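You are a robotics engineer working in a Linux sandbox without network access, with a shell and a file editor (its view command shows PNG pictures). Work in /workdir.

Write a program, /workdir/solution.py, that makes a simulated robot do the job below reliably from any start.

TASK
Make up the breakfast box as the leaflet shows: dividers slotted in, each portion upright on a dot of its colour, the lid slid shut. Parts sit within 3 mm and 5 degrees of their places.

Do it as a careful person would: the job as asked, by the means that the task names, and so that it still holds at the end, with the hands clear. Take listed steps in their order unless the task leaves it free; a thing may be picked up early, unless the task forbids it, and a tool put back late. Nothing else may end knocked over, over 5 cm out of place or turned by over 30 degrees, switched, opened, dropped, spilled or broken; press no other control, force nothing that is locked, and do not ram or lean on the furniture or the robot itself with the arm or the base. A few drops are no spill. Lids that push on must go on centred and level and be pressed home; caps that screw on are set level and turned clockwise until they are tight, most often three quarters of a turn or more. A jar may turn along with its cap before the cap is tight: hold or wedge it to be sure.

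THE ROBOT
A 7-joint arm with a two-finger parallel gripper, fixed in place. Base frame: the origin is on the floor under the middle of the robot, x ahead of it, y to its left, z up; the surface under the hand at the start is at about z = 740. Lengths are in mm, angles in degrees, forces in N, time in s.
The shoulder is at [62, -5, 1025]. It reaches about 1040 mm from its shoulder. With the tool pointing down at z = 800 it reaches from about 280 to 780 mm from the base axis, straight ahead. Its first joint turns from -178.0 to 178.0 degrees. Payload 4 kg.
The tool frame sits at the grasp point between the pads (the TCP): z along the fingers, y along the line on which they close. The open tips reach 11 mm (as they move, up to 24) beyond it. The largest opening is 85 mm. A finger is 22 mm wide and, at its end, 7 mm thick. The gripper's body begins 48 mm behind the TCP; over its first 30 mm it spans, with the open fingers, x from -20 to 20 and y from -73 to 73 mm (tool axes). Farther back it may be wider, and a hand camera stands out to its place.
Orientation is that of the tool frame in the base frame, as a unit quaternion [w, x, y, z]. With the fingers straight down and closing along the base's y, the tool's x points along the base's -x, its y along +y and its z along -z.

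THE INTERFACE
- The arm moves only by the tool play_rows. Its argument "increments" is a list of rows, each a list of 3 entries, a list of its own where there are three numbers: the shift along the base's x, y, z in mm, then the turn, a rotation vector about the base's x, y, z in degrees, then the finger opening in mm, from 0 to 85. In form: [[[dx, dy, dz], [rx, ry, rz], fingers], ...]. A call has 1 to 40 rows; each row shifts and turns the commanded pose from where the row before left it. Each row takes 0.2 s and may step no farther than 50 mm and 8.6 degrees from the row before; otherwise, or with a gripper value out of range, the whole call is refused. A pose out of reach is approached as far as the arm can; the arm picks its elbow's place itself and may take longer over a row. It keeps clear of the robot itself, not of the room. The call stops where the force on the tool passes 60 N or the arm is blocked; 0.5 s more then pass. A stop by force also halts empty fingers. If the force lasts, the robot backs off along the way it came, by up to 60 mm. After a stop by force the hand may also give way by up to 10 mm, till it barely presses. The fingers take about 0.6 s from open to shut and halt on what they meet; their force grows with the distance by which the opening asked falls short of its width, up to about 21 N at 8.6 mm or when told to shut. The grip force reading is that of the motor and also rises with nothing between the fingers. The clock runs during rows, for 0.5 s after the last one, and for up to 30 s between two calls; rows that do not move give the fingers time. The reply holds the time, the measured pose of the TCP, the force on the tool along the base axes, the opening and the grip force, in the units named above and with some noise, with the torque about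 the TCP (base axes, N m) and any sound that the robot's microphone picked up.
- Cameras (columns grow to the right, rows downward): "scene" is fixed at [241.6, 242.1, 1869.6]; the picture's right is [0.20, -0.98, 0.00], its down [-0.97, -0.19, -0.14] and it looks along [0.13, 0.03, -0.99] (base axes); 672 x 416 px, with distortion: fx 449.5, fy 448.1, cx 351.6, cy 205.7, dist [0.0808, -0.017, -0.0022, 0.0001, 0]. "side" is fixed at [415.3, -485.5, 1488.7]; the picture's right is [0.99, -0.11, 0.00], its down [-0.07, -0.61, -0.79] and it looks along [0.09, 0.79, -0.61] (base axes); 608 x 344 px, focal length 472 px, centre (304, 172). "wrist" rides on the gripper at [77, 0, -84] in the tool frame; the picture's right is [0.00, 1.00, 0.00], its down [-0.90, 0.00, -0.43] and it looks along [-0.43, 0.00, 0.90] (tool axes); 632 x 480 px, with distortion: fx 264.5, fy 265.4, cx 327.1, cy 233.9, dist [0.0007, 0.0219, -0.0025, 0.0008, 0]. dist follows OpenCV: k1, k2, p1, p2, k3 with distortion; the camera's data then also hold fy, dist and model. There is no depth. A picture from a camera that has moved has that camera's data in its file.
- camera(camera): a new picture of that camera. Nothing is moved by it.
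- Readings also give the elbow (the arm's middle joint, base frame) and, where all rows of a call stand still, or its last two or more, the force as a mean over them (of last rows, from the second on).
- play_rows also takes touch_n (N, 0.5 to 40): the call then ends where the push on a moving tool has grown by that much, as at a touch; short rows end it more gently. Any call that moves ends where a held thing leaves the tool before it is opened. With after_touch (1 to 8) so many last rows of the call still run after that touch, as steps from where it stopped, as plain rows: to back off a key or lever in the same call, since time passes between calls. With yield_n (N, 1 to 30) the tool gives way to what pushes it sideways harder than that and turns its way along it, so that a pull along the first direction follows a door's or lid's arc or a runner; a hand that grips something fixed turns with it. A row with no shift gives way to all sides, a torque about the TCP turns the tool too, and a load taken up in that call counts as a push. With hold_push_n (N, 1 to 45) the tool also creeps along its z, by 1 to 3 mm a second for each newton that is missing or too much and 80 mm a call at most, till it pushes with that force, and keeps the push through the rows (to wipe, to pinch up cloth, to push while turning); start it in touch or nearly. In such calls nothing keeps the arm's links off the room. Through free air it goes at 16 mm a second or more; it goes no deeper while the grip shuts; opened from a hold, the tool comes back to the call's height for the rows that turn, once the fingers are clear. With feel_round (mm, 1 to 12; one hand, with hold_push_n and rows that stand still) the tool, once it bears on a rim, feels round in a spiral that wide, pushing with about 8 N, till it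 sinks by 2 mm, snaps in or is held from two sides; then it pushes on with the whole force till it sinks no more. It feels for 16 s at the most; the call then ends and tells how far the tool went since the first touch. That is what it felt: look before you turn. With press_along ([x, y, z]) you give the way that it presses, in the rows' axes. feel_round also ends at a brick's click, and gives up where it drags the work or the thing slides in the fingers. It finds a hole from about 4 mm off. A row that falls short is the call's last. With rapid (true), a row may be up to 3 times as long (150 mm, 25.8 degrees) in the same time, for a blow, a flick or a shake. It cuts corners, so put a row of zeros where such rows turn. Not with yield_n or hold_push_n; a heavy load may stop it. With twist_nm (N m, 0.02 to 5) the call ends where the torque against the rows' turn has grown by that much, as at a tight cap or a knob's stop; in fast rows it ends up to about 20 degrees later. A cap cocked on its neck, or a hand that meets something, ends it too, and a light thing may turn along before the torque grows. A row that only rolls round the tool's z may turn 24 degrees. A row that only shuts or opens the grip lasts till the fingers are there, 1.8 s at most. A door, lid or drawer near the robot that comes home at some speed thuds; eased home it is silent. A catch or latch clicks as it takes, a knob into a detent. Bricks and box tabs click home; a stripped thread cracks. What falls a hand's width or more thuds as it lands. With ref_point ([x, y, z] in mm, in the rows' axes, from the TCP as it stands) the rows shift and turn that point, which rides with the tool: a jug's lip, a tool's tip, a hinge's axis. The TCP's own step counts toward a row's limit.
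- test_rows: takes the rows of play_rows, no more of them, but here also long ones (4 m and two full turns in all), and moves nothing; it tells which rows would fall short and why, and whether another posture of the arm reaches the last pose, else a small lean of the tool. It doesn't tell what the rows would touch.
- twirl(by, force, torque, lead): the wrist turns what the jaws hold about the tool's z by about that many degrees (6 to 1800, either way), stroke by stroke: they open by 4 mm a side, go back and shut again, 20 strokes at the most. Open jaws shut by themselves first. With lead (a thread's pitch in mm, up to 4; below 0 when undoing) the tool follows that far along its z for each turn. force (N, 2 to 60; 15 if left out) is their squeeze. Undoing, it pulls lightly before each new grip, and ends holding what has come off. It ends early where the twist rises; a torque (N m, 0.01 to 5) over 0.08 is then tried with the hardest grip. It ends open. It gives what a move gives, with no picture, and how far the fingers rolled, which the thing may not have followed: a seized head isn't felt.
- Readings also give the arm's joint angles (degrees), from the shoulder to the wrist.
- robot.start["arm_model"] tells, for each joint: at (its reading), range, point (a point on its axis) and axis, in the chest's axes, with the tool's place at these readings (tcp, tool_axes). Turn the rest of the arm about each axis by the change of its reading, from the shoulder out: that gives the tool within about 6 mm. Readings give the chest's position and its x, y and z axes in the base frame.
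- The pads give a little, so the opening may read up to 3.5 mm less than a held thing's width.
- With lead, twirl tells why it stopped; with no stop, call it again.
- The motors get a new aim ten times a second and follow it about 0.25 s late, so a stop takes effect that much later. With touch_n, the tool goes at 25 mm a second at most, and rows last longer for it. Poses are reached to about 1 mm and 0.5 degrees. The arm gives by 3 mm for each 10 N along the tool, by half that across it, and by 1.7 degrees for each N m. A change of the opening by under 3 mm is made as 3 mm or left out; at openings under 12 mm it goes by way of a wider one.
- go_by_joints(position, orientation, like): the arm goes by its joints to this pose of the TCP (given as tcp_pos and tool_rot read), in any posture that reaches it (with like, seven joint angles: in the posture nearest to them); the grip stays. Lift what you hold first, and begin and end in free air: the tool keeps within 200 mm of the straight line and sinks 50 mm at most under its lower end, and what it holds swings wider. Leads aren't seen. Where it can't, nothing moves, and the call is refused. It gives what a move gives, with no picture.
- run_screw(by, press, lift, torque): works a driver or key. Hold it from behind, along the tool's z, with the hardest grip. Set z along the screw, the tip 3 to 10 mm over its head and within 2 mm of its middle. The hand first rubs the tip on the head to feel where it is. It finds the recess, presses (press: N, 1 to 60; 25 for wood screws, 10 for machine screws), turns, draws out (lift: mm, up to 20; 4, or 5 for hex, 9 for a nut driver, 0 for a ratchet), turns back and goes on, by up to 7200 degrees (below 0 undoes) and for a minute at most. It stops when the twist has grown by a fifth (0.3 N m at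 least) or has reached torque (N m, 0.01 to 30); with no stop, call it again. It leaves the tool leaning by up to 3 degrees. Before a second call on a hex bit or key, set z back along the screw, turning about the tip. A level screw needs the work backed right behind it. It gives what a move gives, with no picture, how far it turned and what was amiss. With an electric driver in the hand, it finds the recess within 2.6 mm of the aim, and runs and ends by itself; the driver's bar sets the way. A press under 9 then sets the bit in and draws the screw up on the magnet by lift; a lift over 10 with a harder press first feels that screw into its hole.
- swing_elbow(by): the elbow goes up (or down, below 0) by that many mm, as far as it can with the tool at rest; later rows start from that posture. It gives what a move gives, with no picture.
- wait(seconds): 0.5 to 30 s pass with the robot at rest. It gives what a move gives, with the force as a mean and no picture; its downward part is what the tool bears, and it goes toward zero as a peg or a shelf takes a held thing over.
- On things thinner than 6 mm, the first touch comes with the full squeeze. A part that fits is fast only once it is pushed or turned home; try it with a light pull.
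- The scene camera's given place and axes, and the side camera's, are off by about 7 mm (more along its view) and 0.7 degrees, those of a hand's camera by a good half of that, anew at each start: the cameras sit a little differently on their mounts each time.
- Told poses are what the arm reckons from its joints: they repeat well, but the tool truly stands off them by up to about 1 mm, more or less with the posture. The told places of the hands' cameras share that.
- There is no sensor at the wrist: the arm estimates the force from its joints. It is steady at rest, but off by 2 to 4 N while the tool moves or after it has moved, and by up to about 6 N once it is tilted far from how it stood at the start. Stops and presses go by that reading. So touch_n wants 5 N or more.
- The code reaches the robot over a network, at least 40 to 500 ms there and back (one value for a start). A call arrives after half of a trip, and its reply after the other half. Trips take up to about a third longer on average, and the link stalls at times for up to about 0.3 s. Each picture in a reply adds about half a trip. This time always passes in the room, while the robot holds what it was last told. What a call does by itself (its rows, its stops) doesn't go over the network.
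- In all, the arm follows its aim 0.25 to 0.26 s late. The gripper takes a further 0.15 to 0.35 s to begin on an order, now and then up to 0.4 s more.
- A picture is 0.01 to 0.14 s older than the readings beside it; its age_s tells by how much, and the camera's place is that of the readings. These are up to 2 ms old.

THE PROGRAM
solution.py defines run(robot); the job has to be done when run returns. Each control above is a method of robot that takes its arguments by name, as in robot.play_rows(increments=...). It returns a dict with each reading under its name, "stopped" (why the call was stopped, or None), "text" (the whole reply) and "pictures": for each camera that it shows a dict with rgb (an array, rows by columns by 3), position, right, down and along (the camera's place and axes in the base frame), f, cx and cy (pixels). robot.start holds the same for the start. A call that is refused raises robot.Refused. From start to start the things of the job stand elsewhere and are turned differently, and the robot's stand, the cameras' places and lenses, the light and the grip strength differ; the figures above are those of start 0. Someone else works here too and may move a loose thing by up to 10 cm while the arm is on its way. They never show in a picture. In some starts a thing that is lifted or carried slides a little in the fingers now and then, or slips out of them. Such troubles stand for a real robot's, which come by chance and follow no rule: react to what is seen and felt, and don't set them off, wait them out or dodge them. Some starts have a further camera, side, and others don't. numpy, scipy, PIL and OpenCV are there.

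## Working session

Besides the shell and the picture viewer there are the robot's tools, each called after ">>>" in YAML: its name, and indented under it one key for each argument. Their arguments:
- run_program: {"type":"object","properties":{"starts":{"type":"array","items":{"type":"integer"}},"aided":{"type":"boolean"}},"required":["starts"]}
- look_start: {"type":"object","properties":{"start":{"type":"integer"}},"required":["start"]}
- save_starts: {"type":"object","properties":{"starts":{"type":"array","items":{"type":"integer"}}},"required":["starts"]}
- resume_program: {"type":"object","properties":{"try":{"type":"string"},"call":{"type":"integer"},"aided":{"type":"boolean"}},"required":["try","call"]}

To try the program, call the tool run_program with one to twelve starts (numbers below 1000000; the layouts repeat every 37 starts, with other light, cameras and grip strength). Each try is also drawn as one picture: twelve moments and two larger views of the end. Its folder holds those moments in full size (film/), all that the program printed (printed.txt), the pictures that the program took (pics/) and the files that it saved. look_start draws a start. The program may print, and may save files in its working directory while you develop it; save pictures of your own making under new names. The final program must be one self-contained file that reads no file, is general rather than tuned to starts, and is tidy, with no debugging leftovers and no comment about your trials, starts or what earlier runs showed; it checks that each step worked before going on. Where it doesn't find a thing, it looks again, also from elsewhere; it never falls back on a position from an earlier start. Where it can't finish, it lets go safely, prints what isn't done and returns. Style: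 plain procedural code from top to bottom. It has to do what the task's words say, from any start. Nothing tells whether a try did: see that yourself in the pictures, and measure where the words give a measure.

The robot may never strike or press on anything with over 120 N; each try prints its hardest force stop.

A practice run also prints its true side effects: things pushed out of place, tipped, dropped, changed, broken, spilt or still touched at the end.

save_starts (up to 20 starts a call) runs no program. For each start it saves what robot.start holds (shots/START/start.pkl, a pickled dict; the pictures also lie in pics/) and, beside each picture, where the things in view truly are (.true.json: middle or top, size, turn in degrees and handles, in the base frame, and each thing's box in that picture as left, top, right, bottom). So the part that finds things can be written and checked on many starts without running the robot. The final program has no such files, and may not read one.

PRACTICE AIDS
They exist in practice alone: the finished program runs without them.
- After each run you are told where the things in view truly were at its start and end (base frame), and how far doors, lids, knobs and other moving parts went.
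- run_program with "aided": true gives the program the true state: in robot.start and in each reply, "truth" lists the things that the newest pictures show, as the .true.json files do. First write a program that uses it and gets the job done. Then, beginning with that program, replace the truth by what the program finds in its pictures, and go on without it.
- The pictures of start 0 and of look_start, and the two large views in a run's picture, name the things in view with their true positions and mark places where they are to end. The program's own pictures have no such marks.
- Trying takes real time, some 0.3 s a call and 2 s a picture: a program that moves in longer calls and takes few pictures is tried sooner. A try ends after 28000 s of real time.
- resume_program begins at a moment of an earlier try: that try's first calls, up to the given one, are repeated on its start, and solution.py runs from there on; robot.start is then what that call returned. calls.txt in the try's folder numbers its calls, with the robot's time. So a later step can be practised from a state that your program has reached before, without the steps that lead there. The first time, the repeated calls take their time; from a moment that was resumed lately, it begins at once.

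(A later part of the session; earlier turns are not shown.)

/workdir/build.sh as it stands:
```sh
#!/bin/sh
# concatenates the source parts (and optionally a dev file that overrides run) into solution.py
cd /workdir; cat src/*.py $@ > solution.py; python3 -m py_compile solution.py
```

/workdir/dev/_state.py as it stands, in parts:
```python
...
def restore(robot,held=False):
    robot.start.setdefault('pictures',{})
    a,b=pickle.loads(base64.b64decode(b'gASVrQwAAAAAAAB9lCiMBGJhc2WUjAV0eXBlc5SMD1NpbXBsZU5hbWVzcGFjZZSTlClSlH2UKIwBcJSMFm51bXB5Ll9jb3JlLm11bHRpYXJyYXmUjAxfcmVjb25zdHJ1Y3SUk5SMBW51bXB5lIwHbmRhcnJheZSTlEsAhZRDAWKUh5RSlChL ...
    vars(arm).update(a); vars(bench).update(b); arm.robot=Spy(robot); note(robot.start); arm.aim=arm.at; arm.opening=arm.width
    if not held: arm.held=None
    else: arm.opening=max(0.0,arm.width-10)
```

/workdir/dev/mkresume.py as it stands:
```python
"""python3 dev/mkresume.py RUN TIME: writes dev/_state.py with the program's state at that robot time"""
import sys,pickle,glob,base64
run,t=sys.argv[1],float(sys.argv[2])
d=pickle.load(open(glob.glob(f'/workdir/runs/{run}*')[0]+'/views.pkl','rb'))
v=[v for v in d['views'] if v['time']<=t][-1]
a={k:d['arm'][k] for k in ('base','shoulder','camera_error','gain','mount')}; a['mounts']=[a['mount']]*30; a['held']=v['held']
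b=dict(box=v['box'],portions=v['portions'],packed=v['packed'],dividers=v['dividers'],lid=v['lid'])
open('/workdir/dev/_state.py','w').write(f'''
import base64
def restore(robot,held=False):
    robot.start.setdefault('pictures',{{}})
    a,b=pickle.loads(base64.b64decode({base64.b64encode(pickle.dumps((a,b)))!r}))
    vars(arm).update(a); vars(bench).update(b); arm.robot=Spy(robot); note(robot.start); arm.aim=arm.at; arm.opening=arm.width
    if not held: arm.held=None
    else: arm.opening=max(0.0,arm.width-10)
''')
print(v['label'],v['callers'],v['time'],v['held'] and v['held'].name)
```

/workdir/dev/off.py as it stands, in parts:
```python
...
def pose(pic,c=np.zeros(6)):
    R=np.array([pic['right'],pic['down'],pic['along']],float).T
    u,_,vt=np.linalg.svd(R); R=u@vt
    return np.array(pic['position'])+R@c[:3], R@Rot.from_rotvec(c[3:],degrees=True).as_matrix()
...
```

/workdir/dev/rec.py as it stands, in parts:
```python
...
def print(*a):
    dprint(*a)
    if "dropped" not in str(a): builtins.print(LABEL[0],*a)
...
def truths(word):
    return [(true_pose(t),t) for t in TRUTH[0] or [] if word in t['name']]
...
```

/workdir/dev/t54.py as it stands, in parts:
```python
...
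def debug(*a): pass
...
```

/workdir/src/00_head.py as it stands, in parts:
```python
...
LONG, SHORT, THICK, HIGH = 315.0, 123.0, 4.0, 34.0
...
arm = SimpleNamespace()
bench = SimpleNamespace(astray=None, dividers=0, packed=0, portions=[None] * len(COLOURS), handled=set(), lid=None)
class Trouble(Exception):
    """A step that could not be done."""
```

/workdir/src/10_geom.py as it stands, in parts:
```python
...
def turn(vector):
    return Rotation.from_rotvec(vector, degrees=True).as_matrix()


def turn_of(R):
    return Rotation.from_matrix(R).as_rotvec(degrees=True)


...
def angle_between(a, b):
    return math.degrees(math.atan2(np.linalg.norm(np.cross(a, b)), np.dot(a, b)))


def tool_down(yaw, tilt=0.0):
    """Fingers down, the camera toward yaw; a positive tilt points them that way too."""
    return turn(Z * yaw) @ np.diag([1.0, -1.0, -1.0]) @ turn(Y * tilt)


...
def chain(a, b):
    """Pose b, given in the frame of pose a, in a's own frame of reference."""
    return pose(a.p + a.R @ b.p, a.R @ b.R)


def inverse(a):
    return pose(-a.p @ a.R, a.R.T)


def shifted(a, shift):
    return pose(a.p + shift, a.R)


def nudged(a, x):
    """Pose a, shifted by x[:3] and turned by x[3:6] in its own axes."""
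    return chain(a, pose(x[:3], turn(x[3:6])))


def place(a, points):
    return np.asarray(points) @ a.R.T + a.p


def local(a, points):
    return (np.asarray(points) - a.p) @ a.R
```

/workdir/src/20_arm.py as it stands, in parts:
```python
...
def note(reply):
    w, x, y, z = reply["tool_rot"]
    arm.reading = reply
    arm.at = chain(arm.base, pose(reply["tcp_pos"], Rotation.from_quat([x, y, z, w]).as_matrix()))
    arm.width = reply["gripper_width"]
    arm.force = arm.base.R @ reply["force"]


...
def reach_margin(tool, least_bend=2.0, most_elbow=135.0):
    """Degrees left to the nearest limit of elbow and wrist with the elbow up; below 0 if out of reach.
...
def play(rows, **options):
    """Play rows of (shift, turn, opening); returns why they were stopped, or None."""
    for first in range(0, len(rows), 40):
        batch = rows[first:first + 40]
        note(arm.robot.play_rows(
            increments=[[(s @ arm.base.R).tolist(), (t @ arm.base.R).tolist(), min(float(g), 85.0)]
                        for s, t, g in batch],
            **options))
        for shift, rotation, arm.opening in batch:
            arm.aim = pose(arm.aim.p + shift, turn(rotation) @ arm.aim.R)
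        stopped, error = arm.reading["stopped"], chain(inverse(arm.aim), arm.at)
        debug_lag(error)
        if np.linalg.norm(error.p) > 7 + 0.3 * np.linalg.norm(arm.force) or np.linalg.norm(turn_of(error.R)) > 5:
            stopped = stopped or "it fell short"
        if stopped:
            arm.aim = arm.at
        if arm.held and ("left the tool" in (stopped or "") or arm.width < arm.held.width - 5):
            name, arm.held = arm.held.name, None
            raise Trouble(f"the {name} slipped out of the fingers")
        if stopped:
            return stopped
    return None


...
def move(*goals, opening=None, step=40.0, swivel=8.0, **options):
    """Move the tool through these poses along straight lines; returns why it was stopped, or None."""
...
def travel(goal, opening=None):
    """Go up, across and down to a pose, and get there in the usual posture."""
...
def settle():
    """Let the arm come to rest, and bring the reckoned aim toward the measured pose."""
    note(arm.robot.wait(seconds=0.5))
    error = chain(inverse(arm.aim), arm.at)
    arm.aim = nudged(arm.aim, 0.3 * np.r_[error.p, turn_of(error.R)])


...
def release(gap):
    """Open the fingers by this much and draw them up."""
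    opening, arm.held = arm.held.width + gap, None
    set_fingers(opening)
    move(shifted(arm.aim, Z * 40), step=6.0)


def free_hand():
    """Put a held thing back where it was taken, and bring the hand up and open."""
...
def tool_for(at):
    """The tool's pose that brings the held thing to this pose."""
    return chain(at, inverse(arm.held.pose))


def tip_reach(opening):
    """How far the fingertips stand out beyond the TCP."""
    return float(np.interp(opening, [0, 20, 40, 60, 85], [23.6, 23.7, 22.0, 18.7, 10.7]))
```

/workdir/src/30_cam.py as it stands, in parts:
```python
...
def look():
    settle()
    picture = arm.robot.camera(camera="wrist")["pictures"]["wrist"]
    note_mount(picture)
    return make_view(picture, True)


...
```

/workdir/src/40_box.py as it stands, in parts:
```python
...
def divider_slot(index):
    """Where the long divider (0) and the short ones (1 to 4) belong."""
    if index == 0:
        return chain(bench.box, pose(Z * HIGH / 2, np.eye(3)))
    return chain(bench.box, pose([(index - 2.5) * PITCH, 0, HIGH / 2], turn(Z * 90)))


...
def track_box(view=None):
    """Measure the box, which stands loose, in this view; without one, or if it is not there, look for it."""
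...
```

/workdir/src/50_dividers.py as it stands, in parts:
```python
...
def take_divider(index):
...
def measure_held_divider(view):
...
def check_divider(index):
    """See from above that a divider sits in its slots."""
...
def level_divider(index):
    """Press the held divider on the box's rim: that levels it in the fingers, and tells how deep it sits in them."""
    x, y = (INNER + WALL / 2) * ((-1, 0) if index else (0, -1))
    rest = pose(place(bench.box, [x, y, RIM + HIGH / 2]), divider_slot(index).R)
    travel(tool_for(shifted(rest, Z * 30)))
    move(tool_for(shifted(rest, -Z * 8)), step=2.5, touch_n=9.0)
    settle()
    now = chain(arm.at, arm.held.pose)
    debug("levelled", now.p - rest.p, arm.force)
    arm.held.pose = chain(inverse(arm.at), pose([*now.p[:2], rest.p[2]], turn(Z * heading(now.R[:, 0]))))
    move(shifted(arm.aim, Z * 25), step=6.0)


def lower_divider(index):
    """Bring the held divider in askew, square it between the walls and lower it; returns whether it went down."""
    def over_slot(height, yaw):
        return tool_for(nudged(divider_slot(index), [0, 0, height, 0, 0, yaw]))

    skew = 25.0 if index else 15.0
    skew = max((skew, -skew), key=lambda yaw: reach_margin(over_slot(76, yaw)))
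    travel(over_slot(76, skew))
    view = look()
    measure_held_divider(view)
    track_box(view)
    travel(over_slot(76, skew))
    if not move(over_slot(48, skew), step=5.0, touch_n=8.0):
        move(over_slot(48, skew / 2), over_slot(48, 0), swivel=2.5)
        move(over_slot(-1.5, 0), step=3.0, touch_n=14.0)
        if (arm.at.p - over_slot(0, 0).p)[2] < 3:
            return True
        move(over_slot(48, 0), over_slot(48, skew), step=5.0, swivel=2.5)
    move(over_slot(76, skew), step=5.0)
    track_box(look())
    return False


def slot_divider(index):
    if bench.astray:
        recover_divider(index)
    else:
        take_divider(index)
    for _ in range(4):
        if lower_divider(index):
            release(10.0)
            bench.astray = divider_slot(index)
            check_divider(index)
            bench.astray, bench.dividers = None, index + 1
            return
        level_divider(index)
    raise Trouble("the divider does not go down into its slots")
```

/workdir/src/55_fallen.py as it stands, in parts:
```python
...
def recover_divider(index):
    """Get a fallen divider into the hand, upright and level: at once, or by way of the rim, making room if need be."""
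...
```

```bash
cd /workdir && sed -i "s/vars(arm).update(a); vars(bench).update(b);/vars(arm).update(a); arm.shunned=[]; vars(bench).update(b);/; s/^b=dict(box=v\['box'\],/b=dict(d['bench'],astray=None,racked=[],box=v['box'],/" dev/mkresume.py && python3 dev/mkresume.py 040_start120 280 && cat > dev/r3.py <<'E'
def run(robot):
    restore(robot,True); index=bench.dividers
    def tr():
        t=min(truths('divider'),key=lambda a:np.linalg.norm(a[0].p-chain(arm.at,arm.held.pose).p)); return t[0].p-chain(arm.at,arm.held.pose).p,t[1]['tilt']
    def st(): return f"{arm.at.p-arm.aim.p} r{turn_of(arm.at.R@arm.aim.R.T)} F{arm.force} T{100*arm.base.R@arm.reading['wrist_torque']}"
    for n,(h,b,pitch) in enumerate(((48,0,0),(48,0,0),(42,0,0),(48,-0.8,0),(48,0,-1),(42,0,-1),(42,-0.8,-1),(48,0.8,0))):
        def over_slot(height, yaw, bias=0.0):
            s=shifted(nudged(divider_slot(index), [0, 0, height, 0, 0, yaw]),Y*bias)
            return tool_for(pose(s.p,turn(X*pitch)@s.R))
        skew = max((25, -25), key=lambda yaw: reach_margin(over_slot(76, yaw)))
        travel(over_slot(76, skew)); view=look(); measure_held_divider(view); track_box(view); a0=tr(); travel(over_slot(76, skew))
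        move(over_slot(h, skew,b), step=5.0, touch_n=8.0)
        move(over_slot(h, skew / 2,b), over_slot(h, 0,b), swivel=2.5)
        builtins.print(h,b,pitch,a0,'sq',st())
        if n==0:
            for z in range(46,33,-2):
                s=move(over_slot(z, 0,b), step=3.0, touch_n=10.0); builtins.print('   ',z,st())
                if s: break
        else: move(over_slot(33, 0,b), step=3.0, touch_n=10.0)
        z=(arm.at.p - over_slot(0, 0).p)[2]; s=st(); look()
        builtins.print('  end',round(z,1),s,tr())
        move(over_slot(h, 0,b), over_slot(h, skew), step=5.0, swivel=2.5); move(over_slot(76, skew), step=5.0); track_box(look())
        free_hand(); take_divider(index)
E
./build.sh dev/rec.py dev/_state.py dev/r3.py
```

```text
s4 ['look', 'lower_divider', 'slot_divider', 'attempt', 'attempt'] 272.3 divider
```

>>> resume_program:
  try: "040_start120"
  call: 174
  aided: true

```text
start 120: the program ran to its end; ended at 693 s after 278 calls; force stops 0; side effects: bb cross0 is still touched; picture: runs/043_start120/film.png
truly, at the start (base frame, mm): long divider middle [300.0, 455.0, 770.0], turned -45.0 degrees; short divider middle [69.0, 723.0, 770.0], turned 45.0 degrees; short divider middle [98.0, 694.0, 770.0], turned 45.0 degrees; short divider middle [128.0, 664.0, 770.0], turned 45.0 degrees; short divider middle [158.0, 634.0, 770.0], turned 45.0 degrees; strawberry jam jar middle [500.0, 180.0, 772.0], turned 133.0 degrees; marmalade jar middle [467.0, 120.0, 772.0], turned 0.0 degrees; plum jam jar middle [603.0, 346.0, 772.0], turned -22.0 degrees; nut spread jar middle [618.0, 82.0, 763.0], turned 65.0 degrees; biscuit roll middle [559.0, 382.0, 772.0], turned -45.0 degrees; green tea tin middle [466.0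, 274.0, 771.0], turned 23.0 degrees; ground coffee tin middle [706.0, 245.0, 771.0], turned -71.0 degrees; creamer tub middle [663.0, 137.0, 760.0], turned 152.0 degrees; creamer tub middle [550.0, 298.0, 769.0], turned 164.0 degrees; sugar drum middle [517.0, 68.0, 769.0], turned 66.0 degrees; sliding lid middle [233.0, 389.0, 760.0], turned -45.0 degrees
truly, at the end (base frame, mm): long divider middle [368.0, 520.0, 772.0], turned -47.0 degrees; short divider middle [74.0, 725.0, 797.0], turned 44.0 degrees; short divider middle [391.0, 497.0, 772.0], turned 44.0 degrees; short divider middle [346.0, 544.0, 772.0], turned 43.0 degrees; short divider middle [303.0, 590.0, 772.0], turned 44.0 degrees; strawberry jam jar middle [500.0, 180.0, 772.0], turned 133.0 degrees; marmalade jar middle [467.0, 120.0, 772.0], turned 0.0 degrees; plum jam jar middle [603.0, 346.0, 772.0], turned -22.0 degrees; nut spread jar middle [618.0, 82.0, 763.0], turned 65.0 degrees; biscuit roll middle [559.0, 382.0, 772.0], turned -45.0 degrees; green tea tin middle [466.0, 274.0, 771.0], turned 23.0 degrees; ground coffee tin middle [706.0, 245.0, 771.0], turned -71.0 degrees; creamer tub middle [663.0, 137.0, 760.0], turned 152.0 degrees; creamer tub middle [550.0, 298.0, 769.0], turned 164.0 degrees; sugar drum middle [517.0, 68.0, 769.0], turned 66.0 degrees; sliding lid middle [233.0, 389.0, 760.0], turned -45.0 degrees
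48 0 0 (array([0.5, 0.3, 0.7]), 2) sq [-0.1  0.4 -0.3] r[-0.4  0.1 -0.3] F[-0.1 -1.6 -0.2] T[-35.3 -17.  -17. ]
    46 [-0.2 -0.1  0.4] r[-0.   0.1 -0.2] F[-0.4 -0.7  0.9] T[-28.3 -12.8 -10. ]
    44 [-0.2  0.   1.6] r[ 0.3  0.1 -0.2] F[-0.7 -2.3  3.3] T[ -4.9 -14.9  -9. ]
    42 [-0.3 -0.1  2.3] r[ 0.3  0.1 -0.2] F[-0.5 -2.1  3.5] T[ -0.7 -14.9  -5. ]
    40 [-0.2  0.1  0.2] r[-0.2  0.2 -0.2] F[-0.8  0.1 -0.2] T[-14.1 -15.6   1. ]
    38 [-0.1 -0.1 -0.5] r[-0.2  0.2 -0.2] F[-1.   0.4 -0.3] T[-14.8 -24.8   1. ]
    36 [-0.2  0.1  0.6] r[-0.2  0.2 -0.2] F[-1.1 -0.2  2.3] T[-17.6 -24.8   3. ]
    34 [-0.2  0.2  2.4] r[-0.2  0.2 -0.2] F[-0.8 -1.1  5.2] T[-23.3 -24.8   2. ]
  end 36.4 [-0.2  0.2  2.4] r[-0.2  0.2 -0.2] F[-0.8 -1.1  5.2] T[-23.3 -24.8   2. ] (array([-0. , -0. ,  1.5]), 3)
48 0 0 (array([ 0.5, -0. ,  0.7]), 2) sq [-1.4  0.7 -0.5] r[-0.1 -0.1 -0.3] F[-0.4  1.6 -0.4] T[-26.8 -17.    2. ]
  end 35.7 [-0.8  0.3  2.7] r[ 0.1 -0.2  0.1] F[ 0.9 -0.9  6.2] T[-38.9   4.9  14. ] (array([-0.4, -0.2,  1.2]), 3)
42 0 0 (array([-0.4, -0.5,  1. ]), 0) sq [ 0.3 -0.3 -0.6] r[0.1 0.  0.1] F[0.2 1.2 0. ] T[-31.1  -4.3   5. ]
  end 32.5 [-0.1 -0.4 -0.5] r[0.1 0.  0.1] F[-0.1  1.8  0.5] T[-23.3  -9.2  11. ] (array([-0.3, -0.8,  1.1]), 0)
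48 -0.8 0 (array([-0.6, -1.2,  1.5]), 3) sq [ 0.5 -0.8 -0. ] r[-0.   0.1 -0.3] F[0.8 3.  0.6] T[-30.4  12.    0. ]
  end 34.8 [ 0.1 -0.3  1.8] r[-0.1 -0.  -0.3] F[0.6 3.3 3.5] T[-20.5  -2.2  10. ] (array([-0. , -1.5,  0.9]), 2)
48 0 -1 (array([-0.7, -0.9,  1.9]), 1) sq [ 0.3 -0.   0.3] r[-0.  -0.2 -0.1] F[0.2 2.8 0.9] T[-35.4  18.3  -2. ]
  end 32.4 [ 0.5  0.1 -0.6] r[-0.1 -0.3 -0.1] F[0.1 1.9 0.4] T[-25.5  -1.5   1. ] (array([ 0.3, -1.2,  0.8]), 1)
42 0 -1 (array([-0.2, -1.2,  1.8]), 3) sq [ 0.8  0.  -0.3] r[ 0.2  0.1 -0.3] F[-0.4  3.9  1.2] T[-33.9  -5.7  -7. ]
  end 36.3 [0.2 0.2 3.3] r[ 0.1  0.1 -0.2] F[0.1 2.6 6.4] T[-35.3  -7.1   0. ] (array([ 0.5, -1.5,  1.5]), 3)
42 -0.8 -1 (array([-0.8, -1.2,  1.8]), 2) sq [-0.1 -0.1 -0.4] r[ 0.2  0.1 -0.3] F[-0.6  4.7 -0.7] T[-25.5   8.4   2. ]
  end 32.9 [ 0.2  0.1 -0.1] r[ 0.1  0.  -0.3] F[1.2 4.2 1. ] T[-22.7  18.4  19. ] (array([-0.2, -1.5,  2. ]), 2)
48 0.8 0 (array([-0.3, -0.7,  0.7]), 1) sq [-0.4 -0.4 -0.4] r[ 0.2  0.  -0.1] F[0.4 1.3 0.3] T[-23.3  -0.7   0. ]
  end 32.3 [-0.2 -0.3 -0.7] r[ 0.2  0.  -0.2] F[ 0.8  1.8 -0.4] T[-23.4  16.2  20. ] (array([ 0. , -1.2,  1.1]), 2)
```

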